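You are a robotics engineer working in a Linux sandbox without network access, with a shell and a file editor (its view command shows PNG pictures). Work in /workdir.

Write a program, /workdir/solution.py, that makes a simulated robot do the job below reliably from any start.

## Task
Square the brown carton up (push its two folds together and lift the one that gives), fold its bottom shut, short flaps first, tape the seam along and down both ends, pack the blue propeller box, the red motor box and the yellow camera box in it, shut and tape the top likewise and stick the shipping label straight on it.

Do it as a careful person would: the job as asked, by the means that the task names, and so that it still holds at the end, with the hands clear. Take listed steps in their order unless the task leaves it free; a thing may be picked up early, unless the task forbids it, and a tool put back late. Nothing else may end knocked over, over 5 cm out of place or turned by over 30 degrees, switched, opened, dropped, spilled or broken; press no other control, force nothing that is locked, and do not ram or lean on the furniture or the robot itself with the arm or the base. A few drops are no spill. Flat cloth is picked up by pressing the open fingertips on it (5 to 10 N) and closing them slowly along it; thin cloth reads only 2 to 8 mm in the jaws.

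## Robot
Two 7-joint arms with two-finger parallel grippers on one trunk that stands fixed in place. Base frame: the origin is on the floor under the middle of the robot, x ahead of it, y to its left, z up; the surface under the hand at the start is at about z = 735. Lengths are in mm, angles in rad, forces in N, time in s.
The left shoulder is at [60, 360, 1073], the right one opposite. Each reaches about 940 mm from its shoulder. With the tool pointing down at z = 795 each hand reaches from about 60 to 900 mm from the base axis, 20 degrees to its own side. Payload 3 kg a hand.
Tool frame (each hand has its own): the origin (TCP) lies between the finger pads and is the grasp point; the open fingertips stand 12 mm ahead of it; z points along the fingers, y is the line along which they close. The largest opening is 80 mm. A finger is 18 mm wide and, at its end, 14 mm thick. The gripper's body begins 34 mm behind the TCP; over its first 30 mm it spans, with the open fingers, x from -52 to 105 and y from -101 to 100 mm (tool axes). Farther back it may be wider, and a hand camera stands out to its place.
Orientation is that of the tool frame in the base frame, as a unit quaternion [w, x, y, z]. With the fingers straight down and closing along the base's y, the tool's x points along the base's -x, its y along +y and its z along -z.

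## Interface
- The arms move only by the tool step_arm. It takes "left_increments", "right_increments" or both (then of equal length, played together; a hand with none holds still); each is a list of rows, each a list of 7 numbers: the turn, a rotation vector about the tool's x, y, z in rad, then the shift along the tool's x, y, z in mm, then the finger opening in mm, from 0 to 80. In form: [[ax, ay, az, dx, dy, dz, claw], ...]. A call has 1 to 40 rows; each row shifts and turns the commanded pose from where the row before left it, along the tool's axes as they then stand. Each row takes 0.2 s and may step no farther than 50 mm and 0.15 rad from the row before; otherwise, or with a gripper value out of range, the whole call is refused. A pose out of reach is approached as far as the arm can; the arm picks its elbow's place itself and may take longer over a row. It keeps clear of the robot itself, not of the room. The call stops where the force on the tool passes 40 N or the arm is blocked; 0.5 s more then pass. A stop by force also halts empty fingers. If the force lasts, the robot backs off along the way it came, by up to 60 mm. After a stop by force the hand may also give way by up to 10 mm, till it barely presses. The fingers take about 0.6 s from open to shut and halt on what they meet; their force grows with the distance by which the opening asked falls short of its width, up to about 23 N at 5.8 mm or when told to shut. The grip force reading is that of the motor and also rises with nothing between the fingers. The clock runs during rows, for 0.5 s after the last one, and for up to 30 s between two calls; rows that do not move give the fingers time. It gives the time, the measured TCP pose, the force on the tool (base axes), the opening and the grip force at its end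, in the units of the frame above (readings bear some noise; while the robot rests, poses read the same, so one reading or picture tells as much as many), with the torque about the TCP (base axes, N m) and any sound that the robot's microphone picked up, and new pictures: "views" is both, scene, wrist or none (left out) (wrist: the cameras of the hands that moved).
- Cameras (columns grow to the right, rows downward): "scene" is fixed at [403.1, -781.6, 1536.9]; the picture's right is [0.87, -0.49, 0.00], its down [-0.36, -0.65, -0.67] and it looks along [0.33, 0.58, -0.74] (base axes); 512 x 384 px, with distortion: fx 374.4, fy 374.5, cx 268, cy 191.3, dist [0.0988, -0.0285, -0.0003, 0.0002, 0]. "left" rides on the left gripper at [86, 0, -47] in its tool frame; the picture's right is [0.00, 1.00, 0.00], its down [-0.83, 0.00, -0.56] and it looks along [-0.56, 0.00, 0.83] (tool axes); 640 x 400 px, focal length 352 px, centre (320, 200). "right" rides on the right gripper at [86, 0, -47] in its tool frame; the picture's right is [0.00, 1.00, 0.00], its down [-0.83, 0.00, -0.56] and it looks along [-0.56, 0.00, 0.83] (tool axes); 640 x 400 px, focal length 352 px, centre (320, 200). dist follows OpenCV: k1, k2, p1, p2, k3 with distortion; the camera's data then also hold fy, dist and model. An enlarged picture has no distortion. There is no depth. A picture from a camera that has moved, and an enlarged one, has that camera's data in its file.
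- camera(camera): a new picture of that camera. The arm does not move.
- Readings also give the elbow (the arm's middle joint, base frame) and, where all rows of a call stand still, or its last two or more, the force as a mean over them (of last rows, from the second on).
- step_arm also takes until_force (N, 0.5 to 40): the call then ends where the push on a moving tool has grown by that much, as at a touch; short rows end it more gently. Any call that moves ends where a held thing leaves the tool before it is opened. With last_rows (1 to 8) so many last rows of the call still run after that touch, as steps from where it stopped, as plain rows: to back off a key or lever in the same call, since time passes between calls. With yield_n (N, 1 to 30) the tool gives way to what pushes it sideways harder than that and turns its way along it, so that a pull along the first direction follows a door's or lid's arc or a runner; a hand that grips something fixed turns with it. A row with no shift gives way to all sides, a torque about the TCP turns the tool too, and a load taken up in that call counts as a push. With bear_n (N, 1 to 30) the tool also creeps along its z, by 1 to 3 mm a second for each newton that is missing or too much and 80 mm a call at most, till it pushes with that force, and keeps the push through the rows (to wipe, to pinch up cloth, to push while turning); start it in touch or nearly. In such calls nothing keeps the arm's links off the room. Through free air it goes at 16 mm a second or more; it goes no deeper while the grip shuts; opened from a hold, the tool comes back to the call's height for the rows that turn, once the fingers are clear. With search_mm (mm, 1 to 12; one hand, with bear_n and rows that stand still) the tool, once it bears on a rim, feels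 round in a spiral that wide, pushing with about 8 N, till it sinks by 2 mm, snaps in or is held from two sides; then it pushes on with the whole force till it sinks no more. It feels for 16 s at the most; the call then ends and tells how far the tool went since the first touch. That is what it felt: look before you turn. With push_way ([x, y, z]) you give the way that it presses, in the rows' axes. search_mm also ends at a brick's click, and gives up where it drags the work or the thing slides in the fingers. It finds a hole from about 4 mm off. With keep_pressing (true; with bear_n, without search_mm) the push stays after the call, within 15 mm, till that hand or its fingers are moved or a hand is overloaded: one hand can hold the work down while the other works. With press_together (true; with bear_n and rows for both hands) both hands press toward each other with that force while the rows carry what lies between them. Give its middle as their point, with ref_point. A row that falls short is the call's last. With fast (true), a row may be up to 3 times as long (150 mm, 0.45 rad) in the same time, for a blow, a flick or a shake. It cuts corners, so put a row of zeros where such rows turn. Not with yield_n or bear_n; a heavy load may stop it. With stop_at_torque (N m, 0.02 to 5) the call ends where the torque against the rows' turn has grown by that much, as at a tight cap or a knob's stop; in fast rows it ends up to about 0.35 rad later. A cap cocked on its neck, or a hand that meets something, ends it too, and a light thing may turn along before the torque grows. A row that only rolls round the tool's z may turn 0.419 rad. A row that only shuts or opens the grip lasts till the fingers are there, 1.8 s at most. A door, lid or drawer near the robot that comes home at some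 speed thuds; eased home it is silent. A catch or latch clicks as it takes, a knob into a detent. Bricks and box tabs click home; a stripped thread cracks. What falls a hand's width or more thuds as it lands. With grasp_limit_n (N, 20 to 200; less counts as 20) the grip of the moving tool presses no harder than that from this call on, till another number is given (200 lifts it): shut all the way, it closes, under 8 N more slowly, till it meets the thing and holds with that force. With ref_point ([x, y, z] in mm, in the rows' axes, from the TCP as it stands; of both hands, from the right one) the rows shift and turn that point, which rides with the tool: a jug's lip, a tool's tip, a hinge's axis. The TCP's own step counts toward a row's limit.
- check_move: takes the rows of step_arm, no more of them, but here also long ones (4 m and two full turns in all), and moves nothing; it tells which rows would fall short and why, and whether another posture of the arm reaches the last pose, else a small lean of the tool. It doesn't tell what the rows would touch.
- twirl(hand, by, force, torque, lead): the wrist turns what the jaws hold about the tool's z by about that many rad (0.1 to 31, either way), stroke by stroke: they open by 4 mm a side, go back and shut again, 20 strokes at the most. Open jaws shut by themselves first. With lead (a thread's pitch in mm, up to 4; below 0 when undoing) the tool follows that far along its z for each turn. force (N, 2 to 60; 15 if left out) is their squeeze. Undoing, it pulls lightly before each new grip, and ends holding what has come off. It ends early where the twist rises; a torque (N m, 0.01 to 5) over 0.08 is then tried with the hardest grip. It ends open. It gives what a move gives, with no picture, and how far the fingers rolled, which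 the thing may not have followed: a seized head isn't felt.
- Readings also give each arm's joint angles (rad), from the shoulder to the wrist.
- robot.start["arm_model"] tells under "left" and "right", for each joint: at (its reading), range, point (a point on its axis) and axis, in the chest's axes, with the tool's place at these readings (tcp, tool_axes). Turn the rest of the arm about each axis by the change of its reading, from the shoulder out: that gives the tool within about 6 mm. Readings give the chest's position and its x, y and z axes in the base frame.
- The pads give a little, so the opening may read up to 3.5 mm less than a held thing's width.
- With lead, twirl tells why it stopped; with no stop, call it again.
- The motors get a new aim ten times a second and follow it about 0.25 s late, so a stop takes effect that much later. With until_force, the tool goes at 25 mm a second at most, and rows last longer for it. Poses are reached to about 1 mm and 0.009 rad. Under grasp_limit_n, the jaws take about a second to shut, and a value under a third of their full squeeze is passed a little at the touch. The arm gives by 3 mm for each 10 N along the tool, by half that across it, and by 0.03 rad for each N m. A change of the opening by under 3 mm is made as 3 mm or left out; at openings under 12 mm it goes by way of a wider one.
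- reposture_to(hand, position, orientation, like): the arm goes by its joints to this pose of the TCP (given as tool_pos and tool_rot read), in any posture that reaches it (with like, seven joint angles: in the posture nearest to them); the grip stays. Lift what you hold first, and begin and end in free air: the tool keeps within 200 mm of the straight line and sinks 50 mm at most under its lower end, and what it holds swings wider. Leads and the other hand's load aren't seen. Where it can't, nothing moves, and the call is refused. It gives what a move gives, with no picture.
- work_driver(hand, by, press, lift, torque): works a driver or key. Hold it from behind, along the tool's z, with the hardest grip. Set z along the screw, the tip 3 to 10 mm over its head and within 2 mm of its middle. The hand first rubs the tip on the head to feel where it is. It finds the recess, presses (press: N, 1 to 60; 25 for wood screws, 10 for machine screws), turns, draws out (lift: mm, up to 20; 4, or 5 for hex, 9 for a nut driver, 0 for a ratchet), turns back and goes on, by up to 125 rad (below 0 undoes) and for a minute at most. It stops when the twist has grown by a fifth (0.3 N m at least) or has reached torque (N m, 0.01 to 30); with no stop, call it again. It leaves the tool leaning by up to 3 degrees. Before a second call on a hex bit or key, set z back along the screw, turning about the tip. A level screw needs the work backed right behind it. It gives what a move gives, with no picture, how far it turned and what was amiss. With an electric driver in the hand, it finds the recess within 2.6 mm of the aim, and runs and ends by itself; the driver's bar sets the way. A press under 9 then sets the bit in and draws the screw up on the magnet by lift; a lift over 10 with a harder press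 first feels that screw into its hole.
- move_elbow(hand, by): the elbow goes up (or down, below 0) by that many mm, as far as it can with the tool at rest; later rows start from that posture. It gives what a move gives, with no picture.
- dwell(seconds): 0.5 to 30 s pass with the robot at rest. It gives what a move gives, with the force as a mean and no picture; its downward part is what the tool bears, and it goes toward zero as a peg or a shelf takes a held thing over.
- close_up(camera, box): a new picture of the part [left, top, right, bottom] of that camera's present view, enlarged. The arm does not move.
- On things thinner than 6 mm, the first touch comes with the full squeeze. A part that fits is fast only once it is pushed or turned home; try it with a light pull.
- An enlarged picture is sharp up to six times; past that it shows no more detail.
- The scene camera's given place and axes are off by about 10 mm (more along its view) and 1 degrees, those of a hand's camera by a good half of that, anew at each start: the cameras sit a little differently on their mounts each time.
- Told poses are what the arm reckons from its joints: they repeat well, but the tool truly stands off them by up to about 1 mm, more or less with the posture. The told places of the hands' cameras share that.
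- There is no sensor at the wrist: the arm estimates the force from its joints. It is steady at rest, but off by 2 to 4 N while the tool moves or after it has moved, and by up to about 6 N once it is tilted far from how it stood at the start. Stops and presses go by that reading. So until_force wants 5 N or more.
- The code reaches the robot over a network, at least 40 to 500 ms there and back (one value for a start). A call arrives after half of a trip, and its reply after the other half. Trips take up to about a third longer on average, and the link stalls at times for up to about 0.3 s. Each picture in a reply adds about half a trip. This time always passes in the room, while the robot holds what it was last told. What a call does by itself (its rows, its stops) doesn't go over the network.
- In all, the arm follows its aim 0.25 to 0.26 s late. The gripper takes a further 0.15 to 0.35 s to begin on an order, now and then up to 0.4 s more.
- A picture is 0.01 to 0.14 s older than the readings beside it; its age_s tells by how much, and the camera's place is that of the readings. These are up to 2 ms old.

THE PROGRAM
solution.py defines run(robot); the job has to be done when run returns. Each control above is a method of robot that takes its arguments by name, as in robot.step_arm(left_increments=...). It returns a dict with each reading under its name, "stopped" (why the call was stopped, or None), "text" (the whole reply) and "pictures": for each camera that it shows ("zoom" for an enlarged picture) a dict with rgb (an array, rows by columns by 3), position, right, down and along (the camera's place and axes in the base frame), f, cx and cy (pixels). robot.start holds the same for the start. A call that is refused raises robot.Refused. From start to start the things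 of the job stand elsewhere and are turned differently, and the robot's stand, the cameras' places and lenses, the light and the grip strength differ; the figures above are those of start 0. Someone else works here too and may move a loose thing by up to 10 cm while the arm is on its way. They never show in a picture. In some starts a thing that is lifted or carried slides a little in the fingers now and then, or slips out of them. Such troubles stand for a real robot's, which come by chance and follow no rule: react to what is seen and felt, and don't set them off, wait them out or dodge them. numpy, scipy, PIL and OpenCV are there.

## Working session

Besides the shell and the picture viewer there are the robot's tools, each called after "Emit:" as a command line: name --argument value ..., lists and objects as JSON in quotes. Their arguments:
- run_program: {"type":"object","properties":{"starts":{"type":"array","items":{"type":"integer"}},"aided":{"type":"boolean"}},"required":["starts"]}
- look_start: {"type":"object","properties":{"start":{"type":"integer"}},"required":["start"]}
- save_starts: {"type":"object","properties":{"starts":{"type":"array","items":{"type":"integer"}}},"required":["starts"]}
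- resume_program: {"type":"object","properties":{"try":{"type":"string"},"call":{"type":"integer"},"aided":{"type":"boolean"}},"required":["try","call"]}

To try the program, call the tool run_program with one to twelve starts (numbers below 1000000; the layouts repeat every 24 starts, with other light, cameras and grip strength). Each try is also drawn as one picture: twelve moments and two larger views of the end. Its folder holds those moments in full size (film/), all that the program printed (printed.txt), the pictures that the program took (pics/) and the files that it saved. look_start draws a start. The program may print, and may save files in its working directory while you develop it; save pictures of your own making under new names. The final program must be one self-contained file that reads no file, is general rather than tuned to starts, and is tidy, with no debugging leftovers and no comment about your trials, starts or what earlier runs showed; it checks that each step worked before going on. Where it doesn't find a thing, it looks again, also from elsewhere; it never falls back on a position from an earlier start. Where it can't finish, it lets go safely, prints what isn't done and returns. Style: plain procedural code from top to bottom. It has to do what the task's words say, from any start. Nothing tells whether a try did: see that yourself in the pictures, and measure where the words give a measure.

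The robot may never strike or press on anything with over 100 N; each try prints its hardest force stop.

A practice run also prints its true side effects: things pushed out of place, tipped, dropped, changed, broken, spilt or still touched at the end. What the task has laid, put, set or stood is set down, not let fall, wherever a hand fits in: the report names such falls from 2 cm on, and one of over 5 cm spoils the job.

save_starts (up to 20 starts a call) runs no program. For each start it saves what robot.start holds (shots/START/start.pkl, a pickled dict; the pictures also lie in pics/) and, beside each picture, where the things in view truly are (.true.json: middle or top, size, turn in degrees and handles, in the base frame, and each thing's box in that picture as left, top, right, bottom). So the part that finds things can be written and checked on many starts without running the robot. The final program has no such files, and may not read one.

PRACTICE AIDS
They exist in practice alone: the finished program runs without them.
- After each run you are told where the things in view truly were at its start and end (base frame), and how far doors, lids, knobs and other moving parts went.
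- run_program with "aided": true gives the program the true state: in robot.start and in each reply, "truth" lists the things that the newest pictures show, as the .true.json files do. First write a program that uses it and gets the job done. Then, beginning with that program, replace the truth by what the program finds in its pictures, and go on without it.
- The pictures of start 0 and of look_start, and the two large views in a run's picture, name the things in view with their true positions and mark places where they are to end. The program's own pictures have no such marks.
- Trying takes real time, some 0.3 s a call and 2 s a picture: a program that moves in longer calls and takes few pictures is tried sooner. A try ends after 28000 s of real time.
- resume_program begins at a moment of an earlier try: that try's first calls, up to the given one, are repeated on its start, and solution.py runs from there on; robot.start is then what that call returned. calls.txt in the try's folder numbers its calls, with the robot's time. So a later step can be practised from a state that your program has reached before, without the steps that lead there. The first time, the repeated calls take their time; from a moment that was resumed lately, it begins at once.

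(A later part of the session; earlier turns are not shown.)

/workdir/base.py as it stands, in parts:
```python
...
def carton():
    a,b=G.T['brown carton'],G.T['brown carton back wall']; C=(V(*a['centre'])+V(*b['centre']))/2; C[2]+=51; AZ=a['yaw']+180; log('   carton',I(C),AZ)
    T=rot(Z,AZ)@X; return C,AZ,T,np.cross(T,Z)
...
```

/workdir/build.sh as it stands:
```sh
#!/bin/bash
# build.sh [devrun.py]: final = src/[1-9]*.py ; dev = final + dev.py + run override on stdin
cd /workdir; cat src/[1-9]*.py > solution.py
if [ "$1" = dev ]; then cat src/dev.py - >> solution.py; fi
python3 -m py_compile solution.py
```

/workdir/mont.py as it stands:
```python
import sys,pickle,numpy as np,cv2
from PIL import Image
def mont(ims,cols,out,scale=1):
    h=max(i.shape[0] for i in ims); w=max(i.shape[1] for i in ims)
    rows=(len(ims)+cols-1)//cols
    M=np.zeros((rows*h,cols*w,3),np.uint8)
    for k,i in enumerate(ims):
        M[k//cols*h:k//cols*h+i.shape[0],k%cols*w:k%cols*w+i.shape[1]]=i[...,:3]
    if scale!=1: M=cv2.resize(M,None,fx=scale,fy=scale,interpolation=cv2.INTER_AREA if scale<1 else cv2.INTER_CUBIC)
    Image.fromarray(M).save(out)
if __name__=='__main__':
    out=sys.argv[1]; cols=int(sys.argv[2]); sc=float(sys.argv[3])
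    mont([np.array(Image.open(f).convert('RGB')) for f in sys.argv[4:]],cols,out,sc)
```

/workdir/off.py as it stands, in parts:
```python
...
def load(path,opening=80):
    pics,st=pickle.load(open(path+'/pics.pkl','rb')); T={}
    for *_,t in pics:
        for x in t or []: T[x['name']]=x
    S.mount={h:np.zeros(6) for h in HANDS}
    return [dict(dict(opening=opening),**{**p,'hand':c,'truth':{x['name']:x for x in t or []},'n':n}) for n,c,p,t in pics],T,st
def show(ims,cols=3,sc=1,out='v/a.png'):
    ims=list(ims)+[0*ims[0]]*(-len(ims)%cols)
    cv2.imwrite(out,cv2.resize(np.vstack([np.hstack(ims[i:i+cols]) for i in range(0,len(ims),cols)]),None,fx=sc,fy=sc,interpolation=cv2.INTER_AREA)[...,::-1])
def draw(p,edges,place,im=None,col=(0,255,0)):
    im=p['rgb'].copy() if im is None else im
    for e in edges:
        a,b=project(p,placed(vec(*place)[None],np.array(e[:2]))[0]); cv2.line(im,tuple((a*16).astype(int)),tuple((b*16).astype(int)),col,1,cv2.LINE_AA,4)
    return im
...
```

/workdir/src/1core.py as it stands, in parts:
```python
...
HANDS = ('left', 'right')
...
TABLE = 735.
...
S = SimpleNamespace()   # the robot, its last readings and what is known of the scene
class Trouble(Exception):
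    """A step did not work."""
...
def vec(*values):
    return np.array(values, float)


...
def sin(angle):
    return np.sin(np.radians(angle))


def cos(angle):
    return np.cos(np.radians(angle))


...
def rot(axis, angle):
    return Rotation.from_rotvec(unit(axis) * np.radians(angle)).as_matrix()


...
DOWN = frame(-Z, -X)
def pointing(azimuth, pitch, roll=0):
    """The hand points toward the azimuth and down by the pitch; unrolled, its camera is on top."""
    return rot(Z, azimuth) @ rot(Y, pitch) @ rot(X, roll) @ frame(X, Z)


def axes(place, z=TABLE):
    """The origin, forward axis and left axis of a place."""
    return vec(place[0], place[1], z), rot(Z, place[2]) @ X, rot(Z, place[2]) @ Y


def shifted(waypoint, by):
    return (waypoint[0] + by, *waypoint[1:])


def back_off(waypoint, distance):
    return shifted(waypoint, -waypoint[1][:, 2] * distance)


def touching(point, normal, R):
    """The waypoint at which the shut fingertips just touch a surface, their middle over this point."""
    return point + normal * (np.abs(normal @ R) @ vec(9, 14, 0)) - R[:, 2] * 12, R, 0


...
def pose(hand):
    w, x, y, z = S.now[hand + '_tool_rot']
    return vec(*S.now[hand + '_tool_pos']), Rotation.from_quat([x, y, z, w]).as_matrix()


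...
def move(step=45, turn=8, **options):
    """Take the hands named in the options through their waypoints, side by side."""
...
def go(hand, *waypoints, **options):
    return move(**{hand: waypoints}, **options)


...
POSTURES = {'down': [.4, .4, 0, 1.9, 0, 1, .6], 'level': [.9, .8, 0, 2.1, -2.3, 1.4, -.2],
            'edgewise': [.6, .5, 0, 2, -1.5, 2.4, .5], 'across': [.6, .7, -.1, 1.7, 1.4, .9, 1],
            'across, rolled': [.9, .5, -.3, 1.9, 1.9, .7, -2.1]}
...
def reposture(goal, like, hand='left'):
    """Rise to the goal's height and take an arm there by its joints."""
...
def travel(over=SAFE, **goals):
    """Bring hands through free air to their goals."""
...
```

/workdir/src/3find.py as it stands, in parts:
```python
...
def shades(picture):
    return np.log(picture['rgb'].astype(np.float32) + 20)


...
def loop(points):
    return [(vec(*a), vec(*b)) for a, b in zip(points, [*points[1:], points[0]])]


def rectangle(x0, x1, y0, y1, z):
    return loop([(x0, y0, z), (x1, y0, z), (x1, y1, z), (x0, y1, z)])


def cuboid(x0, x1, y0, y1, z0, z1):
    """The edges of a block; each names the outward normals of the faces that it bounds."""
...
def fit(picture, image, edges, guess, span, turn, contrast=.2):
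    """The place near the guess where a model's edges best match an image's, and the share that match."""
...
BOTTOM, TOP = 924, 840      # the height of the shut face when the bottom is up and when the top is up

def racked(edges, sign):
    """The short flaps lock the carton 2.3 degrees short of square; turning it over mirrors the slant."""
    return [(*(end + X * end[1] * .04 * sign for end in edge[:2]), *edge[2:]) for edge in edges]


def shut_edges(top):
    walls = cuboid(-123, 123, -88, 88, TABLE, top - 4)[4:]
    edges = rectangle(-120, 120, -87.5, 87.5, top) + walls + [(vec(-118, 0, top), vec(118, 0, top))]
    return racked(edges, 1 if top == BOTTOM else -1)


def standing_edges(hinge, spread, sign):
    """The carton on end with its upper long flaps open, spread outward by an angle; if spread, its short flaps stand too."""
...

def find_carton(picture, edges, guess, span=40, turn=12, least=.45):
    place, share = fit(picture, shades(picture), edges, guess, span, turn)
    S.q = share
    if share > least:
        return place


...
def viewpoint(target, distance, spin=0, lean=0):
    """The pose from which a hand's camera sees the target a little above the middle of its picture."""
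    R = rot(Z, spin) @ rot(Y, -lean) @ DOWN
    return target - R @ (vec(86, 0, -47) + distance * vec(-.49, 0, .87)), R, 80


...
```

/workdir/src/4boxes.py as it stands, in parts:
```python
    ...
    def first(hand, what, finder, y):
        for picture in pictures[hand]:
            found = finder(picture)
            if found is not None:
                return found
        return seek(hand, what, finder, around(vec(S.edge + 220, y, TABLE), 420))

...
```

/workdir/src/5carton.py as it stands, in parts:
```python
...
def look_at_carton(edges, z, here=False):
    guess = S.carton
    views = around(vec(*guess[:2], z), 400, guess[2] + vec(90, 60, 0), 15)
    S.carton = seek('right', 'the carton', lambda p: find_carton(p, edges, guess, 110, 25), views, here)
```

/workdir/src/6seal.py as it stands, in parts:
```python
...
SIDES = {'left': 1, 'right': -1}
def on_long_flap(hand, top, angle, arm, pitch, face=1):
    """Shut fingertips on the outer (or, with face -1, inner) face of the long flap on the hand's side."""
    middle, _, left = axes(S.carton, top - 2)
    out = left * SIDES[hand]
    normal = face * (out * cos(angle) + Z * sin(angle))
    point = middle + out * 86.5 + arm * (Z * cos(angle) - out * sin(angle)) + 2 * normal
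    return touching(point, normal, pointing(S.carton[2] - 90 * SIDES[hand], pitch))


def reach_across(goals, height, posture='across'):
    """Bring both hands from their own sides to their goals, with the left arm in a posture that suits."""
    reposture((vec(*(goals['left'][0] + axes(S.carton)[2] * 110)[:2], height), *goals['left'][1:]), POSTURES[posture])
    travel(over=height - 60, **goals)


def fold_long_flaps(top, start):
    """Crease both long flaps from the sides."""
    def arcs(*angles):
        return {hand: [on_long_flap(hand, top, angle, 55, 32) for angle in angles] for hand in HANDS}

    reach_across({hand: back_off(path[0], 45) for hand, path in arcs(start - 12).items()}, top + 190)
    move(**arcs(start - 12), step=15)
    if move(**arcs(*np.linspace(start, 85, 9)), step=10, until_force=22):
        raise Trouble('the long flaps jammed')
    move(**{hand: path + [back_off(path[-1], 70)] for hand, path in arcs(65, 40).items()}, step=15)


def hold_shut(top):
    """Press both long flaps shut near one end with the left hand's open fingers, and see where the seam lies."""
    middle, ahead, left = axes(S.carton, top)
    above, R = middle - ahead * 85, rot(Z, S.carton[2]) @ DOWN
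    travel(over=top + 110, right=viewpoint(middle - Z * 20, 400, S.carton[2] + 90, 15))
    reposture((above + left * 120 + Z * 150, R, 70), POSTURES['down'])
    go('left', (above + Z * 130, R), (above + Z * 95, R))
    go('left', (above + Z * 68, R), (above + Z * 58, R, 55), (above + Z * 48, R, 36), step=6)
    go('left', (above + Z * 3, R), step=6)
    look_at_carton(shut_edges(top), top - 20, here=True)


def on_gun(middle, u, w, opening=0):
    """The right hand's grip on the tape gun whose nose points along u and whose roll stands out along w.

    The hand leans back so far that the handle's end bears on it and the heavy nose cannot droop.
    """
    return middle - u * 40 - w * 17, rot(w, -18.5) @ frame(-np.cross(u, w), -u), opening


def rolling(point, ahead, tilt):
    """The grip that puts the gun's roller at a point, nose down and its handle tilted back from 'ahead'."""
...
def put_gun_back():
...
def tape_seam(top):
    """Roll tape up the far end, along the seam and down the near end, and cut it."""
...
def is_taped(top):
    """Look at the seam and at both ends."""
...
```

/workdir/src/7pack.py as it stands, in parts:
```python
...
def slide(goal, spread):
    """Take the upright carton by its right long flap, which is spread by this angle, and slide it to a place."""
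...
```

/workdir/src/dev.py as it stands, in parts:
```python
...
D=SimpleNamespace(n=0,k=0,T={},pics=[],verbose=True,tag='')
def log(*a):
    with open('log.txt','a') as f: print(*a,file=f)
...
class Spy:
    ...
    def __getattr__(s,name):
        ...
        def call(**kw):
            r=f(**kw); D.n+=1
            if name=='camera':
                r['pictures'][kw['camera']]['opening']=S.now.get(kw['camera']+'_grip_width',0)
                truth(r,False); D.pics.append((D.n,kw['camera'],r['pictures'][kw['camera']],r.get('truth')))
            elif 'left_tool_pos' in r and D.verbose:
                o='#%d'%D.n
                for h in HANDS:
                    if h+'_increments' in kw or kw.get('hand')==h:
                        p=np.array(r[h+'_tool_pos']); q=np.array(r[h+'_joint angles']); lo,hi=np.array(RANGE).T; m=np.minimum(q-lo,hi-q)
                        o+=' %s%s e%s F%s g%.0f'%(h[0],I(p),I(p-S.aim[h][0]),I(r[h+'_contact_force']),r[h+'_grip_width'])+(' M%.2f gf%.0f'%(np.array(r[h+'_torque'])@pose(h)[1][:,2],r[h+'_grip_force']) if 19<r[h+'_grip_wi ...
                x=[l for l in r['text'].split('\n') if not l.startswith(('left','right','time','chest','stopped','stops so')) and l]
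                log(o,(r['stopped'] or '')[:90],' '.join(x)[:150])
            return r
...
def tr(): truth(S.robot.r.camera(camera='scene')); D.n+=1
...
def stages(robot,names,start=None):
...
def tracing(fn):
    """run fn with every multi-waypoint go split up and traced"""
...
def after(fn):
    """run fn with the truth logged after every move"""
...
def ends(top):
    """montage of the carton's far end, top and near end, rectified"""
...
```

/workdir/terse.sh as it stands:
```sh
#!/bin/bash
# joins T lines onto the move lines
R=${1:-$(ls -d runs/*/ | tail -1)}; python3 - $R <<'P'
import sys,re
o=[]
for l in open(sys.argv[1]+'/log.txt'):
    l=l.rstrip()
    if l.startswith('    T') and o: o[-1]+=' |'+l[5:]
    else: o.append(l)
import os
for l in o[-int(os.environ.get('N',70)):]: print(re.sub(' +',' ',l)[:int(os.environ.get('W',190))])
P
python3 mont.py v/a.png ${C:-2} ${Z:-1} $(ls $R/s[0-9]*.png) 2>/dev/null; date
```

```bash
cd /workdir
python3 - <<'E'
def sub(f,a,b,n=1):
    s=open(f).read(); assert s.count(a)==n,(f,a,s.count(a)); open(f,'w').write(s.replace(a,b))
s=open('src/6seal.py').read()
i=s.index('def hold_shut'); j=s.index('def on_gun')
s=s[:i]+'''def hold_shut(top):
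    """Press both long flaps shut near one end with the left hand's open fingers, and see where the seam lies."""
    def pressing(z, lean, opening):
        """The hand leans at first, since the flaps' edges slide on the fingertips' edges only."""
        middle, ahead, left = axes(S.carton, top + z)
        return touching(middle - ahead * 85, Z, rot(left, -lean) @ rot(Z, S.carton[2]) @ DOWN)[:2] + (opening,)

    travel(over=top + 110, right=viewpoint(vec(*S.carton[:2], top - 20), 400, S.carton[2] + 90, 15))
    reposture(shifted(pressing(150, 24, 80), axes(S.carton)[2] * 90), POSTURES['down'])
    for attempt in range(3):
        go('left', pressing(130, 24, 80), pressing(85, 24, 80))
        go('left', pressing(46, 24, 80), pressing(34, 24, 36), step=6)
        jammed = go('left', pressing(20, 0, 36), pressing(-9, 0, 36), step=6, turn=5, until_force=28)
        if not jammed and pose('left')[0][2] < top + 16:
            return look_at_carton(shut_edges(top), top - 20, here=True)
        go('left', pressing(130, 0, 36), step=20)
        look_at_carton(standing_edges(top, 0, 1)[:12], top - 20, here=True)
    raise Trouble('the long flaps would not go shut')


'''+s[j:]
open('src/6seal.py','w').write(s)
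sub('src/6seal.py',"pointing(S.carton[2] - 90 * SIDES[hand], pitch))","pointing(S.carton[2] - 90 * SIDES[hand] - 12 * (hand == 'left'), pitch))")
sub('src/6seal.py','''    reposture((vec(*(goals['left'][0] + axes(S.carton)[2] * 110)[:2], height), *goals['left'][1:]), POSTURES[posture])''','''    middle, _, left = axes(S.carton, height)
    reposture((middle + left * 210, *goals['left'][1:]), POSTURES[posture])''')
sub('src/dev.py',"if m.min()<.15 else '')","if m.min()<.15 else '')+(' '+str(q.round(1)).replace(' ',',').replace(',,',',') if getattr(D,'q','')==h else '')")
E
./build.sh dev <<'E'
def longs(): D.q='left'; fold_long_flaps(TOP,-49); tr(); hold_shut(TOP); D.q=''
def tape(): tape_seam(TOP); put_gun_back(); log(is_taped(TOP),S.qq); ends(TOP)
def run(robot): stages(robot,['longs','tape'],'/workdir/runs/076_start19/mark_shorts.pkl')
E
```

```text
(no output)
```

Emit:
resume_program --try "076_start19" --call 292 --aided true

```text
start 19: the program ran to its end; ended at 805 s after 30 calls; force stops 0; side effects: none; picture: runs/077_start19/film.png
truly, at the start (base frame, mm): brown carton middle [684.0, -137.0, 737.0], turned -121.0 degrees; blue propeller box middle [490.0, 69.0, 750.0], turned 89.0 degrees; brown carton inside top [646.0, -114.0, 823.0], turned -121.0 degrees; red motor box middle [598.0, 295.0, 752.0], turned -165.0 degrees; yellow camera box middle [572.0, 103.0, 752.0], turned -160.0 degrees; shipping label middle [752.0, 120.0, 810.0], turned -97.0 degrees; brown carton back bottom flap middle [515.0, -233.0, 747.0], turned to 0.0 degrees (shut 90.0, open 0.0); brown carton right bottom flap middle [500.0, -265.0, 740.0], turned to -0.0 degrees (shut 90.0, open 0.0); brown carton back wall middle [596.0, -282.0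, 747.0], turned to 178.0 degrees (shut 90.0, open 0.0); label feeder middle [778.0, 117.0, 772.0], turned -97.0 degrees; brown carton right wall middle [577.0, -312.0, 740.0], turned to 2.0 degrees (shut 90.0, open 0.0); brown carton front bottom flap middle [604.0, -88.0, 737.0], turned to 0.0 degrees (shut 90.0, open 0.0); brown carton left bottom flap middle [625.0, -60.0, 744.0], turned to 0.0 degrees (shut 90.0, open 0.0); brown carton left wall middle [702.0, -107.0, 744.0], turned to 2.0 degrees (shut 90.0, open 0.0); brown carton back top flap middle [676.0, -331.0, 747.0], turned to 0.0 degrees (shut 90.0, open 0.0); brown carton right top flap middle [654.0, -359.0, 740.0], turned to -0.0 degrees (shut 90.0, open 0.0)
truly, at the end (base frame, mm): brown carton middle [634.0, -214.0, 787.0], turned -158.0 degrees; blue propeller box middle [598.0, -137.0, 753.0], turned -68.0 degrees; brown carton inside top [601.0, -134.0, 743.0], turned -158.0 degrees; red motor box middle [582.0, -99.0, 786.0], turned -68.0 degrees; yellow camera box middle [611.0, -169.0, 786.0], turned 113.0 degrees; shipping label middle [752.0, 120.0, 810.0], turned -97.0 degrees; brown carton back top flap middle [571.0, -77.0, 875.0], turned to 32.2 degrees (shut 90.0, open 0.0); brown carton right top flap middle [525.0, -163.0, 835.0], turned to 89.2 degrees (shut 90.0, open 0.0); brown carton front top flap middle [625.0, -191.0, 873.0], turned to 35.1 degrees (shut 90.0, open 0.0); brown carton right wall middle [485.0, -181.0, 787.0], turned to 87.7 degrees (shut 90.0, open 0.0); brown carton back wall middle [562.0, -56.0, 787.0], turned to 92.3 degrees (shut 90.0, open 0.0); brown carton left top flap middle [671.0, -106.0, 835.0], turned to 89.2 degrees (shut 90.0, open 0.0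); brown carton right bottom flap middle [525.0, -163.0, 740.0], turned to 89.7 degrees (shut 90.0, open 0.0); brown carton back bottom flap middle [578.0, -96.0, 737.0], turned to 90.0 degrees (shut 90.0, open 0.0); brown carton front bottom flap middle [618.0, -174.0, 737.0], turned to 90.0 degrees (shut 90.0, open 0.0); brown carton left wall middle [711.0, -88.0, 787.0], turned to 87.7 degrees (shut 90.0, open 0.0)
truly, parts that move: brown carton back bottom flap turns from 90 (shut) to 0 (open) degrees: 0 at the start, 0 to 90 on the way, 90 at the end; brown carton right bottom flap turns from 90 (shut) to 0 (open) degrees: -0 at the start, -0 to 89.8 on the way, 89.7 at the end; brown carton back wall turns from 90 (shut) to 0 (open) degrees: 178 at the start, 92.3 to 178 on the way, 92.3 at the end; brown carton right wall turns from 90 (shut) to 0 (open) degrees: 2 at the start, 2 to 87.7 on the way, 87.7 at the end; brown carton front bottom flap turns from 90 (shut) to 0 (open) degrees: 0 at the start, 0 to 90 on the way, 90 at the end; brown carton left bottom flap turns from 90 (shut) to 0 (open) degrees: 0 at the start, 0 to 89.8 on the way, 89.7 at the end; brown carton left wall turns from 90 (shut) to 0 (open) degrees: 2 at the start, 2 to 87.7 on the way, 87.7 at the end; brown carton back top flap turns from 90 (shut) to 0 (open) degrees: 0 at the start, -48.8 to 80.9 on the way, 32.2 at the end
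```

```bash
cd /workdir && N=110 W=170 C=1 ./terse.sh
```

```text
#293 l(420,300,1090) e(0,0,0) F(0,1,1) g0 [-0.1,-0.6,0.2,2.6,0.1,1.2,0.,]
#294 l(513,62,1030) e(93,-238,-60) F(1,2,1) g0 [,0.4,-0.1,0.,,2.4,1.6,0.7,1.,]
#295 l(530,45,885) e(-1,0,1) F(1,1,3) g0 [0.4,0.3,0.,2.3,1.8,0.8,0.6] r(674,-302,886) e(-1,0,0) F(0,1,2) g0
#296 l(538,8,860) e(0,-1,0) F(0,2,2) g0 [0.5,0.4,0.,2.2,1.9,0.7,0.6] r(658,-268,862) e(-1,-1,0) F(1,-1,0) g0
#297 l(582,-91,862) e(0,-1,3) F(1,2,7) g0 [0.6,0.6,0.1,1.9,1.9,0.6,0.7] r(614,-169,861) e(-1,0,2) F(0,-2,7) g0
#298 l(560,-11,927) e(-1,0,0) F(1,1,1) g0 [0.5,0.3,0.1,2.2,1.8,0.7,0.8] r(647,-243,926) e(-1,-1,1) F(2,0,0) g0 | (637,-210,787,-158,90) bbF=90 btF=34 fbF=90 ftF=35 lbF=90
#300 r(673,-298,1083) e(0,0,0) F(1,0,1) g80
#301 l(560,-11,1004) e(-1,0,-1) F(1,2,0) g80 [0.5,0.2,0.1,2.2,1.6,0.7,1.,]
#302 l(479,-84,1004) e(-82,-73,0) F(0,0,0) g80 [,1.3,0.2,-0.4,2.,-0.4,0.8,1.6]
#303 l(517,-166,941) e(1,0,2) F(-1,0,0) g80 [,1.3,0.6,-0.4,1.7,-0.2,0.8,1.5]
#304 l(516,-167,890) e(1,0,1) F(0,-1,2) g36 [,1.3,0.7,-0.4,1.7,-0.2,0.8,1.6]
#305 l(521,-167,875) e(0,-2,32) F(-1,-1,6) g36 [,1.,,0.7,-0.1,1.6,0.1,0.9,1.2] stopped in row 9 (left hand): the force on the tool changed by as much as was asked; the c
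#306 l(520,-161,979) e(0,4,-3) F(-1,1,0) g36 [,1.,,0.5,-0.2,1.6,0.1,1.1,1.2]
#308 r(673,-298,1082) e(0,0,0) F(2,0,2) g80
#310 r(578,-313,1083) e(0,0,0) F(2,1,0) g80
#312 l(511,-125,937) e(1,3,-3) F(-1,-1,0) g80 [,1.2,0.4,-0.3,1.9,-0.4,0.6,1.4]
#313 l(511,-126,886) e(0,2,-2) F(0,0,2) g36 [,1.1,0.5,-0.3,1.9,-0.4,0.6,1.5]
#314 l(515,-130,874) e(0,-3,32) F(1,1,4) g37 [,0.8,0.6,-0.,,1.8,0.,,0.8,1.,] stopped in row 8 (left hand): the force on the tool changed by as much as was asked; the c
#315 l(516,-127,980) e(0,0,-2) F(0,0,0) g36 [,0.8,0.4,-0.,,1.7,0.,,1.,,1.,]
#317 l(488,-116,939) e(1,1,-1) F(-1,0,1) g80 [,1.1,0.4,-0.2,1.9,-0.5,0.8,1.7]
#318 l(487,-117,887) e(0,0,-2) F(0,0,0) g36 [,1.1,0.5,-0.2,1.9,-0.5,0.7,1.7]
#319 l(493,-117,868) e(2,-2,25) F(0,0,3) g36 [,0.8,0.5,0.1,1.9,-0.,,0.7,1.3] stopped in row 9 (left hand): the force on the tool changed by as much as was asked; the c
#320 l(491,-116,982) e(0,-1,0) F(0,0,1) g36 [,0.8,0.4,0.1,1.8,-0.,,1.,,1.3]
FAIL Trouble('the long flaps would not go shut') [('longs', 1398), ('hold_shut', 1002)]
 q [ 0.76 0.37 0.08 1.8 -0.04 0.98 1.26] [-1.52 0.91 1.81 2.13 -0.69 1.24 -0.88]
 snap s01 | (634,-214,787,-158,90) btF=32
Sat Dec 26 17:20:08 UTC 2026
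```

```bash
cd /workdir && grep -h -A1 "^#96" runs/062_start19/log.txt | cut -c1-150; python3 - <<'E'
def sub(f,a,b,n=1):
    s=open(f).read(); assert s.count(a)==n,(f,a,s.count(a)); open(f,'w').write(s.replace(a,b))
sub('src/6seal.py',"until_force=28)","until_force=39)")
sub('src/6seal.py',"look_at_carton(standing_edges(top, 0, 1)[:12], top - 20, here=True)","look_at_carton(standing_edges(top, -35 if top == TOP else -43), top - 20, here=True)")
s=open('src/3find.py').read()
i=s.index('def racked'); j=s.index('def find_carton')
s=s[:i]+'''def racked(edges, top):
    """The short flaps lock the carton 2.3 degrees short of square; turning it over mirrors the slant."""
    slant = .04 if top == BOTTOM else -.04
    return [(*(end + X * end[1] * slant for end in edge[:2]), *edge[2:]) for edge in edges]


def shut_edges(top):
    walls = cuboid(-123, 123, -88, 88, TABLE, top - 4)[4:]
    return racked(rectangle(-120, 120, -87.5, 87.5, top) + walls + [(vec(-118, 0, top), vec(118, 0, top))], top)


def standing_edges(top, spread, short_flaps_up=False):
    """The carton on end with its upper long flaps open, spread outward by an angle."""
    hinge, out, up = top - 1, 86.5 + 86 * sin(spread), top - 1 + 86 * cos(spread)
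    edges = cuboid(-123, 123, -88, 88, TABLE, hinge - 2)[4:]
    for s in (-1, 1):
        edges += loop([(-118, s * 86.5, hinge), (-118, s * out, up), (118, s * out, up), (118, s * 86.5, hinge)])[:3]
        if short_flaps_up:
            edges += loop([(s * 121.5, y, top + z) for y, z in ((-83, -1), (-83, 81), (83, 81), (83, -1))])[:3]
        else:
            edges += [(vec(s * 122, -85, hinge - 2), vec(s * 122, 85, hinge - 2))]
    return racked(edges, top)


SPREAD = 49     # how far the long top flaps lean outward during packing
OPEN = standing_edges(TOP, SPREAD, True)


'''+s[j:]
open('src/3find.py','w').write(s)
E
./build.sh dev <<'E'
def longs(): fold_long_flaps(TOP,-49); tr(); hold_shut(TOP); D.q=''
def tape(): tape_seam(TOP); put_gun_back(); log(is_taped(TOP),S.qq); ends(TOP)
def run(robot): stages(robot,['longs','tape'],'/workdir/runs/076_start19/mark_shorts.pkl')
E
```

```text
#96 l(548,-18,1009) e(0,0,0) F(1,1,2) g0 r(649,-243,1010) e(1,0,1) F(0,1,0) g0  
#97 l(520,-165,1018) e(-1,0,-1) F(1,-1,1) g70 r(674,-298,1167) e(1,1,1) F(1,0,0) g80  
```

Emit:
resume_program --try "076_start19" --call 292 --aided true

```text
start 19: the program ran to its end; ended at 798 s after 26 calls; force stops 1, the hardest at 40 N; side effects: none; picture: runs/078_start19/film.png
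truly, at the start (base frame, mm): brown carton middle [684.0, -137.0, 737.0], turned -121.0 degrees; blue propeller box middle [490.0, 69.0, 750.0], turned 89.0 degrees; brown carton inside top [646.0, -114.0, 823.0], turned -121.0 degrees; red motor box middle [598.0, 295.0, 752.0], turned -165.0 degrees; yellow camera box middle [572.0, 103.0, 752.0], turned -160.0 degrees; shipping label middle [752.0, 120.0, 810.0], turned -97.0 degrees; brown carton back bottom flap middle [515.0, -233.0, 747.0], turned to 0.0 degrees (shut 90.0, open 0.0); brown carton right bottom flap middle [500.0, -265.0, 740.0], turned to -0.0 degrees (shut 90.0, open 0.0); brown carton back wall middle [596.0, -282.0, 747.0], turned to 178.0 degrees (shut 90.0, open 0.0); label feeder middle [778.0, 117.0, 772.0], turned -97.0 degrees; brown carton right wall middle [577.0, -312.0, 740.0], turned to 2.0 degrees (shut 90.0, open 0.0); brown carton front bottom flap middle [604.0, -88.0, 737.0], turned to 0.0 degrees (shut 90.0, open 0.0); brown carton left bottom flap middle [625.0, -60.0, 744.0], turned to 0.0 degrees (shut 90.0, open 0.0); brown carton left wall middle [702.0, -107.0, 744.0], turned to 2.0 degrees (shut 90.0, open 0.0); brown carton back top flap middle [676.0, -331.0, 747.0], turned to 0.0 degrees (shut 90.0, open 0.0); brown carton right top flap middle [654.0, -359.0, 740.0], turned to -0.0 degrees (shut 90.0, open 0.0)
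truly, at the end (base frame, mm): brown carton middle [577.0, -150.0, 787.0], turned 171.0 degrees; brown carton inside top [591.0, -64.0, 743.0], turned 171.0 degrees; shipping label middle [752.0, 120.0, 810.0], turned -97.0 degrees; brown carton front top flap middle [581.0, -125.0, 873.0], turned to 35.1 degrees (shut 90.0, open 0.0); brown carton right top flap middle [510.0, -50.0, 833.0], turned to 91.6 degrees (shut 90.0, open 0.0); brown carton back top flap middle [594.0, -1.0, 874.0], turned to 33.1 degrees (shut 90.0, open 0.0); brown carton right wall middle [467.0, -45.0, 787.0], turned to 87.7 degrees (shut 90.0, open 0.0); brown carton left top flap middle [665.0, -77.0, 834.0], turned to 89.8 degrees (shut 90.0, open 0.0); brown carton back wall middle [598.0, 23.0, 787.0], turned to 92.3 degrees (shut 90.0, open 0.0); brown carton left wall middle [708.0, -83.0, 787.0], turned to 87.7 degrees (shut 90.0, open 0.0); red tape gun middle [671.0, -485.0, 764.0], turned 7.0 degrees; label feeder middle [778.0, 117.0, 772.0], turned -97.0 degrees; leaflet middle [967.0, -162.0, 868.0], turned -91.0 degrees
truly, parts that move: brown carton back bottom flap turns from 90 (shut) to 0 (open) degrees: 0 at the start, 0 to 0 on the way, 0 at the end; brown carton right bottom flap turns from 90 (shut) to 0 (open) degrees: -0 at the start, -0 to -0 on the way, -0 at the end; brown carton back wall turns from 90 (shut) to 0 (open) degrees: 178 at the start, 92.3 to 178 on the way, 92.3 at the end; brown carton right wall turns from 90 (shut) to 0 (open) degrees: 2 at the start, 2 to 87.7 on the way, 87.7 at the end; brown carton front bottom flap turns from 90 (shut) to 0 (open) degrees: 0 at the start, 0 to 90 on the way, 90 at the end; brown carton left bottom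 flap turns from 90 (shut) to 0 (open) degrees: 0 at the start, 0 to 89.7 on the way, 89.7 at the end; brown carton left wall turns from 90 (shut) to 0 (open) degrees: 2 at the start, 2 to 87.7 on the way, 87.7 at the end; brown carton back top flap turns from 90 (shut) to 0 (open) degrees: 0 at the start, -48.5 to 80.8 on the way, 33.1 at the end
```

```bash
cd /workdir && N=110 W=170 C=1 ./terse.sh
```

```text
#293 l(420,300,1090) e(0,0,0) F(0,1,1) g0
#294 l(512,62,1030) e(92,-238,-60) F(1,2,1) g0
#295 l(532,46,884) e(1,0,0) F(1,1,2) g0 r(674,-303,885) e(-1,-1,0) F(0,0,1) g0
#296 l(540,8,860) e(1,0,0) F(1,2,2) g0 r(658,-267,862) e(-1,0,0) F(1,-1,0) g0
#297 l(584,-91,862) e(1,0,4) F(1,2,6) g0 r(614,-169,860) e(-1,0,2) F(-1,-2,7) g0
#298 l(562,-10,928) e(0,1,0) F(1,1,1) g0 r(647,-243,926) e(-1,0,0) F(1,0,0) g0 | (638,-210,787,-158,90) btF=33 fbF=90 ftF=35 lbF=90 ltF=91 lW=88 rtF=92
#300 r(673,-298,1082) e(0,0,0) F(1,0,1) g80
#301 l(561,-11,1005) e(0,0,0) F(0,2,0) g80
#302 l(479,-84,1004) e(-82,-73,0) F(0,0,0) g80
#303 l(515,-167,940) e(-1,-1,0) F(-1,0,0) g80
#304 l(516,-167,889) e(0,0,1) F(0,-2,1) g36
#305 l(521,-168,874) e(1,-3,31) F(3,-1,4) g51 stopped in row 10 (left hand): the force on the tool passed its limit at 40 N (the reading
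#306 l(521,-164,980) e(1,1,-2) F(0,1,0) g36
#308 l(504,-128,938) e(0,1,-1) F(-1,1,1) g80
#309 l(504,-128,887) e(0,0,-2) F(-2,-2,2) g36
#310 l(509,-129,875) e(0,-1,32) F(1,-2,6) g46 stopped in row 9 (left hand): the force on the tool changed by as much as was asked; the c
#311 l(509,-126,979) e(0,2,-3) F(1,0,0) g36
#313 l(496,-87,936) e(-1,2,-3) F(-1,0,1) g80
#314 l(496,-88,886) e(-1,1,-3) F(0,-2,2) g36
#315 l(503,-91,873) e(1,-2,30) F(1,1,7) g36 stopped in row 9 (left hand): the force on the tool changed by as much as was asked; the c
#316 l(502,-89,979) e(0,0,-3) F(2,0,0) g36
FAIL Trouble('the long flaps would not go shut') [('longs', 1399), ('hold_shut', 1003)]
 q [ 0.67 0.34 0.13 1.85 -0.06 0.95 0.87] [-1.06 1. 1.59 1.65 -0.75 1.51 -1.41]
 snap s01 | (577,-150,787,171,90) ltF=90
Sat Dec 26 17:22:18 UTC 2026
```

```bash
cd /workdir && cat > t.py <<'E'
exec(open('off.py').read())
for run in('077','078'):
    P,T,st=load('runs/%s_start19'%run); S.mount=st['mount']; ims=[]
    for p in P:
        if p['hand']!='right': continue
        a,b=p['truth'].get('brown carton'),p['truth'].get('brown carton back wall')
        e=standing_edges(TOP,-35); pl,sh=fit(p,shades(p),e,vec(598,-130,24),110,25)
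        print(run,p['n'],pl,round(sh,2),a and (a['centre'],a['yaw']),b and b['centre']); ims.append(draw(p,e,pl))
show(ims[:3],3,.7)
E
python3 t.py
```

```text
077 307 [ 592.35 -110.36   12.36] 0.83 ([615.0, -195.0, 787.0], -168.0) [572.0, -26.0, 787.0]
077 309 [ 592.35 -110.36   12.45] 0.83 ([615.0, -195.0, 787.0], -168.0) [572.0, -26.0, 787.0]
077 311 [ 592.11 -110.85   12.27] 0.82 ([615.0, -195.0, 787.0], -168.0) [572.0, -26.0, 787.0]
077 316 [ 596.04 -134.67   21.95] 0.66 ([634.0, -214.0, 787.0], -158.0) [562.0, -55.0, 787.0]
077 321 [ 596.77 -135.65   22.9 ] 0.7 ([634.0, -214.0, 787.0], -158.0) [562.0, -56.0, 787.0]
078 307 [ 592.48 -110.85   11.59] 0.82 ([614.0, -195.0, 787.0], -168.0) [573.0, -26.0, 787.0]
078 312 [587.32 -86.66   1.36] 0.71 ([593.0, -173.0, 787.0], -179.0) [583.0, 1.0, 787.0]
078 317 [587.56 -64.56  -8.04] 0.77 ([577.0, -150.0, 787.0], 171.0) [598.0, 23.0, 787.0]
```

View /workdir/v/a.png

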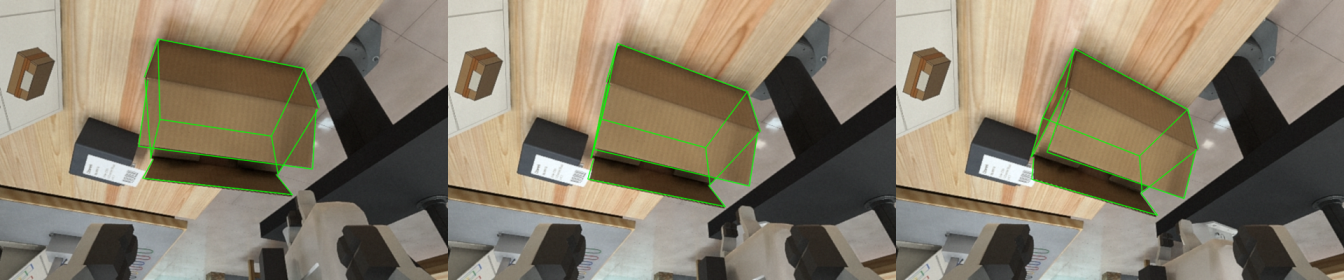

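```bash
cd /workdir && python3 - <<'E'
def sub(f,a,b,n=1):
    s=open(f).read(); assert s.count(a)==n,(f,a,s.count(a)); open(f,'w').write(s.replace(a,b))
sub('src/6seal.py','''        go('left', pressing(46, 24, 80), pressing(34, 24, 36), step=6)
        jammed = go('left', pressing(20, 0, 36), pressing(-9, 0, 36), step=6, turn=5, until_force=39)''','''        go('left', pressing(70, 24, 80), pressing(62, 24, 80),pressing(50, 24, 80),pressing(32, 24, 80), pressing(24, 24, 40), step=6)
        jammed = go('left', pressing(16, 0, 40), pressing(-9, 0, 40), step=6, turn=5, until_force=39)''')
sub('src/6seal.py',"pressing(130, 0, 36)","pressing(130, 0, 40)")
sub('src/6seal.py',"for attempt in range(3):\n        go('left', pressing(130","for attempt in range(1):\n        go('left', pressing(130")
E
./build.sh dev <<'E'
def longs(): fold_long_flaps(TOP,-49); tr(); tracing(lambda:hold_shut(TOP)); D.q=''
def tape(): tape_seam(TOP); put_gun_back(); log(is_taped(TOP),S.qq); ends(TOP)
def run(robot): stages(robot,['longs','tape'],'/workdir/runs/076_start19/mark_shorts.pkl')
E
```

```text
(no output)
```

Emit:
resume_program --try "076_start19" --call 292 --aided true

```text
start 19: the program ran to its end; ended at 786 s after 33 calls; force stops 0; side effects: none; picture: runs/079_start19/film.png
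truly, at the start (base frame, mm): brown carton middle [684.0, -137.0, 737.0], turned -121.0 degrees; blue propeller box middle [490.0, 69.0, 750.0], turned 89.0 degrees; brown carton inside top [646.0, -114.0, 823.0], turned -121.0 degrees; red motor box middle [598.0, 295.0, 752.0], turned -165.0 degrees; yellow camera box middle [572.0, 103.0, 752.0], turned -160.0 degrees; shipping label middle [752.0, 120.0, 810.0], turned -97.0 degrees; brown carton back bottom flap middle [515.0, -233.0, 747.0], turned to 0.0 degrees (shut 90.0, open 0.0); brown carton right bottom flap middle [500.0, -265.0, 740.0], turned to -0.0 degrees (shut 90.0, open 0.0); brown carton back wall middle [596.0, -282.0, 747.0], turned to 178.0 degrees (shut 90.0, open 0.0); label feeder middle [778.0, 117.0, 772.0], turned -97.0 degrees; brown carton right wall middle [577.0, -312.0, 740.0], turned to 2.0 degrees (shut 90.0, open 0.0); brown carton front bottom flap middle [604.0, -88.0, 737.0], turned to 0.0 degrees (shut 90.0, open 0.0); brown carton left bottom flap middle [625.0, -60.0, 744.0], turned to 0.0 degrees (shut 90.0, open 0.0); brown carton left wall middle [702.0, -107.0, 744.0], turned to 2.0 degrees (shut 90.0, open 0.0); brown carton back top flap middle [676.0, -331.0, 747.0], turned to 0.0 degrees (shut 90.0, open 0.0); brown carton right top flap middle [654.0, -359.0, 740.0], turned to -0.0 degrees (shut 90.0, open 0.0)
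truly, at the end (base frame, mm): brown carton middle [602.0, -189.0, 788.0], turned -171.0 degrees; shipping label middle [752.0, 120.0, 810.0], turned -97.0 degrees; brown carton front top flap middle [598.0, -164.0, 873.0], turned to 35.1 degrees (shut 90.0, open 0.0); brown carton right top flap middle [507.0, -114.0, 833.0], turned to 91.4 degrees (shut 90.0, open 0.0); brown carton back top flap middle [572.0, -42.0, 874.0], turned to 33.4 degrees (shut 90.0, open 0.0); brown carton right wall middle [465.0, -122.0, 787.0], turned to 87.7 degrees (shut 90.0, open 0.0); brown carton left top flap middle [663.0, -93.0, 835.0], turned to 89.6 degrees (shut 90.0, open 0.0); brown carton back wall middle [569.0, -18.0, 787.0], turned to 92.3 degrees (shut 90.0, open 0.0); brown carton left wall middle [706.0, -85.0, 787.0], turned to 87.7 degrees (shut 90.0, open 0.0); red tape gun middle [671.0, -485.0, 764.0], turned 7.0 degrees; leaflet middle [967.0, -162.0, 868.0], turned -91.0 degrees; label feeder middle [778.0, 117.0, 772.0], turned -97.0 degrees
truly, parts that move: brown carton back bottom flap turns from 90 (shut) to 0 (open) degrees: 0 at the start, 0 to 0 on the way, 0 at the end; brown carton right bottom flap turns from 90 (shut) to 0 (open) degrees: -0 at the start, -0 to -0 on the way, -0 at the end; brown carton back wall turns from 90 (shut) to 0 (open) degrees: 178 at the start, 92.3 to 178 on the way, 92.3 at the end; brown carton right wall turns from 90 (shut) to 0 (open) degrees: 2 at the start, 2 to 87.7 on the way, 87.7 at the end; brown carton front bottom flap turns from 90 (shut) to 0 (open) degrees: 0 at the start, 0 to 90 on the way, 90 at the end; brown carton left bottom flap turns from 90 (shut) to 0 (open) degrees: 0 at the start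, 0 to 89.7 on the way, 89.7 at the end; brown carton left wall turns from 90 (shut) to 0 (open) degrees: 2 at the start, 2 to 87.7 on the way, 87.7 at the end; brown carton back top flap turns from 90 (shut) to 0 (open) degrees: 0 at the start, -48.5 to 81.1 on the way, 33.4 at the end
```

```bash
cd /workdir && N=110 W=170 C=1 ./terse.sh | tail -n +8
```

```text
#301 l(560,-10,1004) e(-1,1,-1) F(1,2,0) g80 |
#303 l(479,-84,1005) e(-82,-73,0) F(0,-1,-1) g80
#304 l(517,-166,984) e(1,1,0) F(0,0,0) g80 |
#306 l(517,-166,940) e(1,0,1) F(-1,0,0) g80 |
#308 l(517,-167,925) e(1,-1,1) F(1,-1,2) g79 | btF=34
#310 l(516,-167,917) e(0,0,0) F(0,-2,3) g79 | (629,-206,788,-161,90) btF=43
#312 l(517,-167,906) e(1,0,1) F(0,-2,4) g79 | (619,-203,788,-164,90) btF=53
#314 l(517,-167,888) e(1,0,1) F(0,-4,4) g79 | (610,-200,788,-167,90) btF=67
#316 l(516,-166,880) e(0,0,1) F(0,-2,4) g40 | (604,-195,788,-170,90) btF=37 ftF=44
#318 l(521,-166,871) e(1,-1,3) F(-1,-3,7) g41 | (604,-194,788,-170,90) btF=40 ftF=53
#320 l(522,-167,864) e(2,-2,21) F(-9,7,37) g43 | (605,-194,787,-170,90) btF=50 ftF=60
#322 l(521,-164,982) e(1,0,0) F(1,0,0) g40 | (602,-189,788,-171,90) btF=33 ftF=35
FAIL Trouble('the long flaps would not go shut') [('longs', 1399), ('tracing', 1375), ('<lambda>', 1399), ('hold_shut', 1003)]
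 q [ 0.97 0.55 -0.15 1.53 0.09 1.07 1.22] [-1.05 1.01 1.6 1.64 -0.75 1.52 -1.41]
 snap s01 |
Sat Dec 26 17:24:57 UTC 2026
```

```bash
cd /workdir && python3 - <<'E'
s=open('src/6seal.py').read()
i=s.index('def fold_long_flaps'); j=s.index('def on_gun')
s=s[:i]+'''def fold_long_flaps(top, start):
    """Crease both long flaps from the sides, right down, so that they spring back no more than half way."""
    def arcs(*angles):
        return {hand: [on_long_flap(hand, top, angle, 58, 32) for angle in angles] for hand in HANDS}

    reach_across({hand: back_off(path[0], 45) for hand, path in arcs(start - 12).items()}, top + 190)
    move(**arcs(start - 12), step=15)
    move(**arcs(*np.linspace(start, 85, 9)), step=10)
    move(**{hand: [shifted(path[0], -Z * 13)] for hand, path in arcs(85).items()}, step=4)
    tr()
    move(**{hand: path + [back_off(path[-1], 70)] for hand, path in arcs(65, 40).items()}, step=15)


def hold_shut(top):
    """Press both long flaps shut near one end with the left hand's open fingers, and see where the seam lies."""
    def pressing(z, opening):
        middle, ahead, _ = axes(S.carton, top + z + 12)
        return middle - ahead * 85, rot(Z, S.carton[2]) @ DOWN, opening

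    travel(over=top + 110, right=viewpoint(vec(*S.carton[:2], top - 20), 400, S.carton[2] + 90, 15))
    reposture(shifted(pressing(140, 80), axes(S.carton)[2] * 110), POSTURES['down'])
    for attempt in range(3):
        look_at_carton(standing_edges(top, -42), top - 20, here=True)
        go('left', pressing(130, 80), pressing(80, 80))
        go('left', pressing(30, 80), pressing(22, 40), step=6)
        if not go('left', pressing(-9, 40), step=6, until_force=35) and pose('left')[0][2] < top + 16:
            return look_at_carton(shut_edges(top), top - 20, here=True)
        go('left', pressing(130, 40), step=20)
    raise Trouble('the long flaps would not go shut')


'''+s[j:]
open('src/6seal.py','w').write(s)
E
./build.sh dev <<'E'
def longs(): fold_long_flaps(TOP,-49); tr(); after(lambda:hold_shut(TOP)); D.q=''
def tape(): tape_seam(TOP); put_gun_back(); log(is_taped(TOP),S.qq); ends(TOP)
def run(robot): stages(robot,['longs','tape'],'/workdir/runs/076_start19/mark_shorts.pkl')
E
```

```text
(no output)
```

Emit:
resume_program --try "076_start19" --call 292 --aided true

```text
start 19: the program ran to its end; ended at 896 s after 66 calls; force stops 0; side effects: none; picture: runs/080_start19/film.png
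truly, at the start (base frame, mm): brown carton middle [684.0, -137.0, 737.0], turned -121.0 degrees; blue propeller box middle [490.0, 69.0, 750.0], turned 89.0 degrees; brown carton inside top [646.0, -114.0, 823.0], turned -121.0 degrees; red motor box middle [598.0, 295.0, 752.0], turned -165.0 degrees; yellow camera box middle [572.0, 103.0, 752.0], turned -160.0 degrees; shipping label middle [752.0, 120.0, 810.0], turned -97.0 degrees; brown carton back bottom flap middle [515.0, -233.0, 747.0], turned to 0.0 degrees (shut 90.0, open 0.0); brown carton right bottom flap middle [500.0, -265.0, 740.0], turned to -0.0 degrees (shut 90.0, open 0.0); brown carton back wall middle [596.0, -282.0, 747.0], turned to 178.0 degrees (shut 90.0, open 0.0); label feeder middle [778.0, 117.0, 772.0], turned -97.0 degrees; brown carton right wall middle [577.0, -312.0, 740.0], turned to 2.0 degrees (shut 90.0, open 0.0); brown carton front bottom flap middle [604.0, -88.0, 737.0], turned to 0.0 degrees (shut 90.0, open 0.0); brown carton left bottom flap middle [625.0, -60.0, 744.0], turned to 0.0 degrees (shut 90.0, open 0.0); brown carton left wall middle [702.0, -107.0, 744.0], turned to 2.0 degrees (shut 90.0, open 0.0); brown carton back top flap middle [676.0, -331.0, 747.0], turned to 0.0 degrees (shut 90.0, open 0.0); brown carton right top flap middle [654.0, -359.0, 740.0], turned to -0.0 degrees (shut 90.0, open 0.0)
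truly, at the end (base frame, mm): brown carton middle [634.0, -196.0, 787.0], turned -157.0 degrees; shipping label middle [752.0, 120.0, 810.0], turned -97.0 degrees; brown carton left top flap middle [670.0, -88.0, 834.0], turned to 90.7 degrees (shut 90.0, open 0.0); leaflet middle [967.0, -162.0, 868.0], turned -91.0 degrees; brown carton front top flap middle [617.0, -156.0, 838.0], turned to 90.2 degrees (shut 90.0, open 0.0); brown carton left wall middle [709.0, -70.0, 787.0], turned to 87.7 degrees (shut 90.0, open 0.0); brown carton back top flap middle [577.0, -79.0, 838.0], turned to 90.3 degrees (shut 90.0, open 0.0); brown carton right top flap middle [524.0, -146.0, 833.0], turned to 91.9 degrees (shut 90.0, open 0.0); brown carton back wall middle [561.0, -39.0, 787.0], turned to 92.3 degrees (shut 90.0, open 0.0); label feeder middle [778.0, 117.0, 772.0], turned -97.0 degrees; brown carton right wall middle [485.0, -165.0, 787.0], turned to 87.7 degrees (shut 90.0, open 0.0); red tape gun middle [671.0, -486.0, 764.0], turned 7.0 degrees
truly, parts that move: brown carton back bottom flap turns from 90 (shut) to 0 (open) degrees: 0 at the start, 0 to 0 on the way, 0 at the end; brown carton right bottom flap turns from 90 (shut) to 0 (open) degrees: -0 at the start, -0 to -0 on the way, -0 at the end; brown carton back wall turns from 90 (shut) to 0 (open) degrees: 178 at the start, 92.3 to 178 on the way, 92.3 at the end; brown carton right wall turns from 90 (shut) to 0 (open) degrees: 2 at the start, 2 to 87.7 on the way, 87.7 at the end; brown carton front bottom flap turns from 90 (shut) to 0 (open) degrees: 0 at the start, 0 to 90 on the way, 90 at the end; brown carton left bottom flap turns from 90 (shut) to 0 (open) degrees: 0 at the start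, 0 to 89.7 on the way, 89.7 at the end; brown carton left wall turns from 90 (shut) to 0 (open) degrees: 2 at the start, 2 to 87.7 on the way, 87.7 at the end; brown carton back top flap turns from 90 (shut) to 0 (open) degrees: 0 at the start, -48.5 to 90.3 on the way, 90.3 at the end
```

```bash
cd /workdir && N=110 W=170 C=1 ./terse.sh | tail -n +5
```

```text
#297 l(584,-94,862) e(0,-1,3) F(1,3,6) g0 r(613,-166,861) e(-1,0,3) F(0,-1,5) g0
#298 l(584,-95,854) e(1,-2,8) F(2,1,15) g0 r(614,-166,853) e(0,1,7) F(0,-1,19) g0 | (637,-209,787,-158,90) btF=90 fbF=90 ftF=90 lbF=90 ltF=92 lW=88 rtF=93
#300 l(561,-13,929) e(0,0,0) F(1,1,1) g0 r(647,-242,928) e(-1,-1,0) F(0,0,0) g0 | btF=45 ftF=46
#302 r(672,-298,1083) e(-1,0,1) F(1,0,0) g80 |
#304 l(562,-13,991) e(0,0,-1) F(2,1,1) g80 |
#306 l(476,-64,992) e(-86,-51,0) F(1,0,0) g80
#308 l(521,-162,933) e(0,0,1) F(0,1,2) g80 |
#310 l(520,-162,877) e(-1,-1,3) F(0,0,5) g40 | (637,-210,787,-158,90) btF=70 ftF=70 rtF=92
#312 l(521,-163,852) e(0,-1,9) F(-2,2,17) g39 | btF=90 ftF=90 |
 carton est [ 600.6 -131.5 21.4] q0.76 true front ([637.0, -210.0, 787.0], -158.0) back [567.0, -51.0, 787.0]
== longs call 315 t=772
#316 r(504,-485,1001) e(0,0,2) F(1,0,3) g80
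#317 r(504,-485,999) e(0,0,0) F(2,0,3) g80
#319 r(632,-507,914) e(0,0,0) F(1,0,2) g60
#321 r(506,-485,999) e(0,0,0) F(2,0,1) g80
#323 r(633,-507,808) e(0,1,-1) F(2,-1,2) g60
#324 r(632,-507,764) e(0,0,0) F(1,-2,4) g60
#325 r(632,-507,764) e(0,0,0) F(0,-2,4) g22 M-0.10 gf20
#326 r(632,-508,803) e(-1,0,-1) F(1,-2,-3) g22 M0.17 gf20
#327 r(751,-72,972) e(0,0,1) F(0,-2,-2) g22 M0.18 gf20
#328 r(736,-78,972) e(0,0,1) F(0,-2,-3) g22 M0.40 gf20
#329 r(719,-86,973) e(1,0,1) F(3,1,-4) g23 M-0.62 gf20 heard: rip, snap, rip, snap, rip, snap, rip, snap
#330 r(714,-86,1021) e(1,1,2) F(4,-1,-5) g24 M-0.33 gf20 heard: snap, rip, rip
#331 r(713,-88,1038) e(0,0,7) F(2,-1,8) g22 M0.34 gf20 heard: rip
#332 r(672,-104,1038) e(1,-1,7) F(3,0,7) g22 M-0.09 gf20 heard: rip
#333 l(436,53,893) e(-1,0,0) F(1,0,1) g40
#334 r(395,-213,990) e(21,7,13) F(2,0,1) g23 M-0.22 gf20 heard: rip, rip, rip, rip
#335 r(375,-220,979) e(0,0,2) F(1,0,0) g23 M-0.14 gf20 heard: rip
#336 l(604,-74,870) e(-1,-1,0) F(0,0,0) g0
#337 l(604,-74,853) e(0,-1,9) F(-5,4,17) g0
#338 r(306,-247,884) e(-1,0,2) F(1,-1,-3) g22 M0.41 gf19 j4!0.11
#339 r(319,-242,884) e(-3,0,3) F(-8,-4,-4) g24 M0.84 gf20 j4!0.14 heard: rip
#340 r(319,-242,832) e(-2,-1,2) F(-6,-4,-1) g24 M0.67 gf20 heard: rip, snap, rip
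#341 r(402,-210,946) e(-1,-1,2) F(-1,1,-5) g24 M0.35 gf20
#342 l(532,113,943) e(0,0,-1) F(0,0,0) g0 r(578,-410,1075) e(-1,-2,1) F(-1,0,-4) g23 M0.43 gf20 heard: snap
#343 r(629,-508,785) e(-2,-1,1) F(1,1,-2) g22 M0.35 gf20
#344 r(630,-508,766) e(-1,-1,0) F(-1,-1,-2) g22 M-0.07 gf20
#345 r(630,-508,766) e(-1,-1,1) F(1,-1,1) g60
#346 r(629,-508,896) e(-1,-1,1) F(1,-1,2) g60
#347 l(421,301,1088) e(1,1,-2) F(0,-1,0) g80 r(667,-305,1085) e(-1,-3,2) F(0,-1,2) g80
#348 l(420,300,1090) e(0,0,0) F(1,-1,-1) g80
#349 r(669,-303,1082) e(1,0,0) F(2,-1,2) g80
#352 r(741,-59,897) e(-1,0,-2) F(0,0,2) g80
#353 r(742,-59,899) e(1,-1,0) F(1,1,1) g80
#355 r(469,-173,924) e(1,0,1) F(2,0,2) g80
True [array([0.5, 0.5], dtype=float32), array([0.31, 0.31], dtype=float32), array([0.31, 0.31], dtype=float32)]
FAIL OutOfReach('a pose is out of reach') [('tape', 1399), ('ends', 1392), ('travel', 220), ('move', 147)]
 q [ 0.37 -0.6 -0.19 2.59 -0.11 1.14 0.26] [-0.04 1.29 1.14 0.45 -0.92 1.77 -2.1 ]
 snap s01 | (634,-196,787,-157,90) ltF=91
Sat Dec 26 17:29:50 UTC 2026
```

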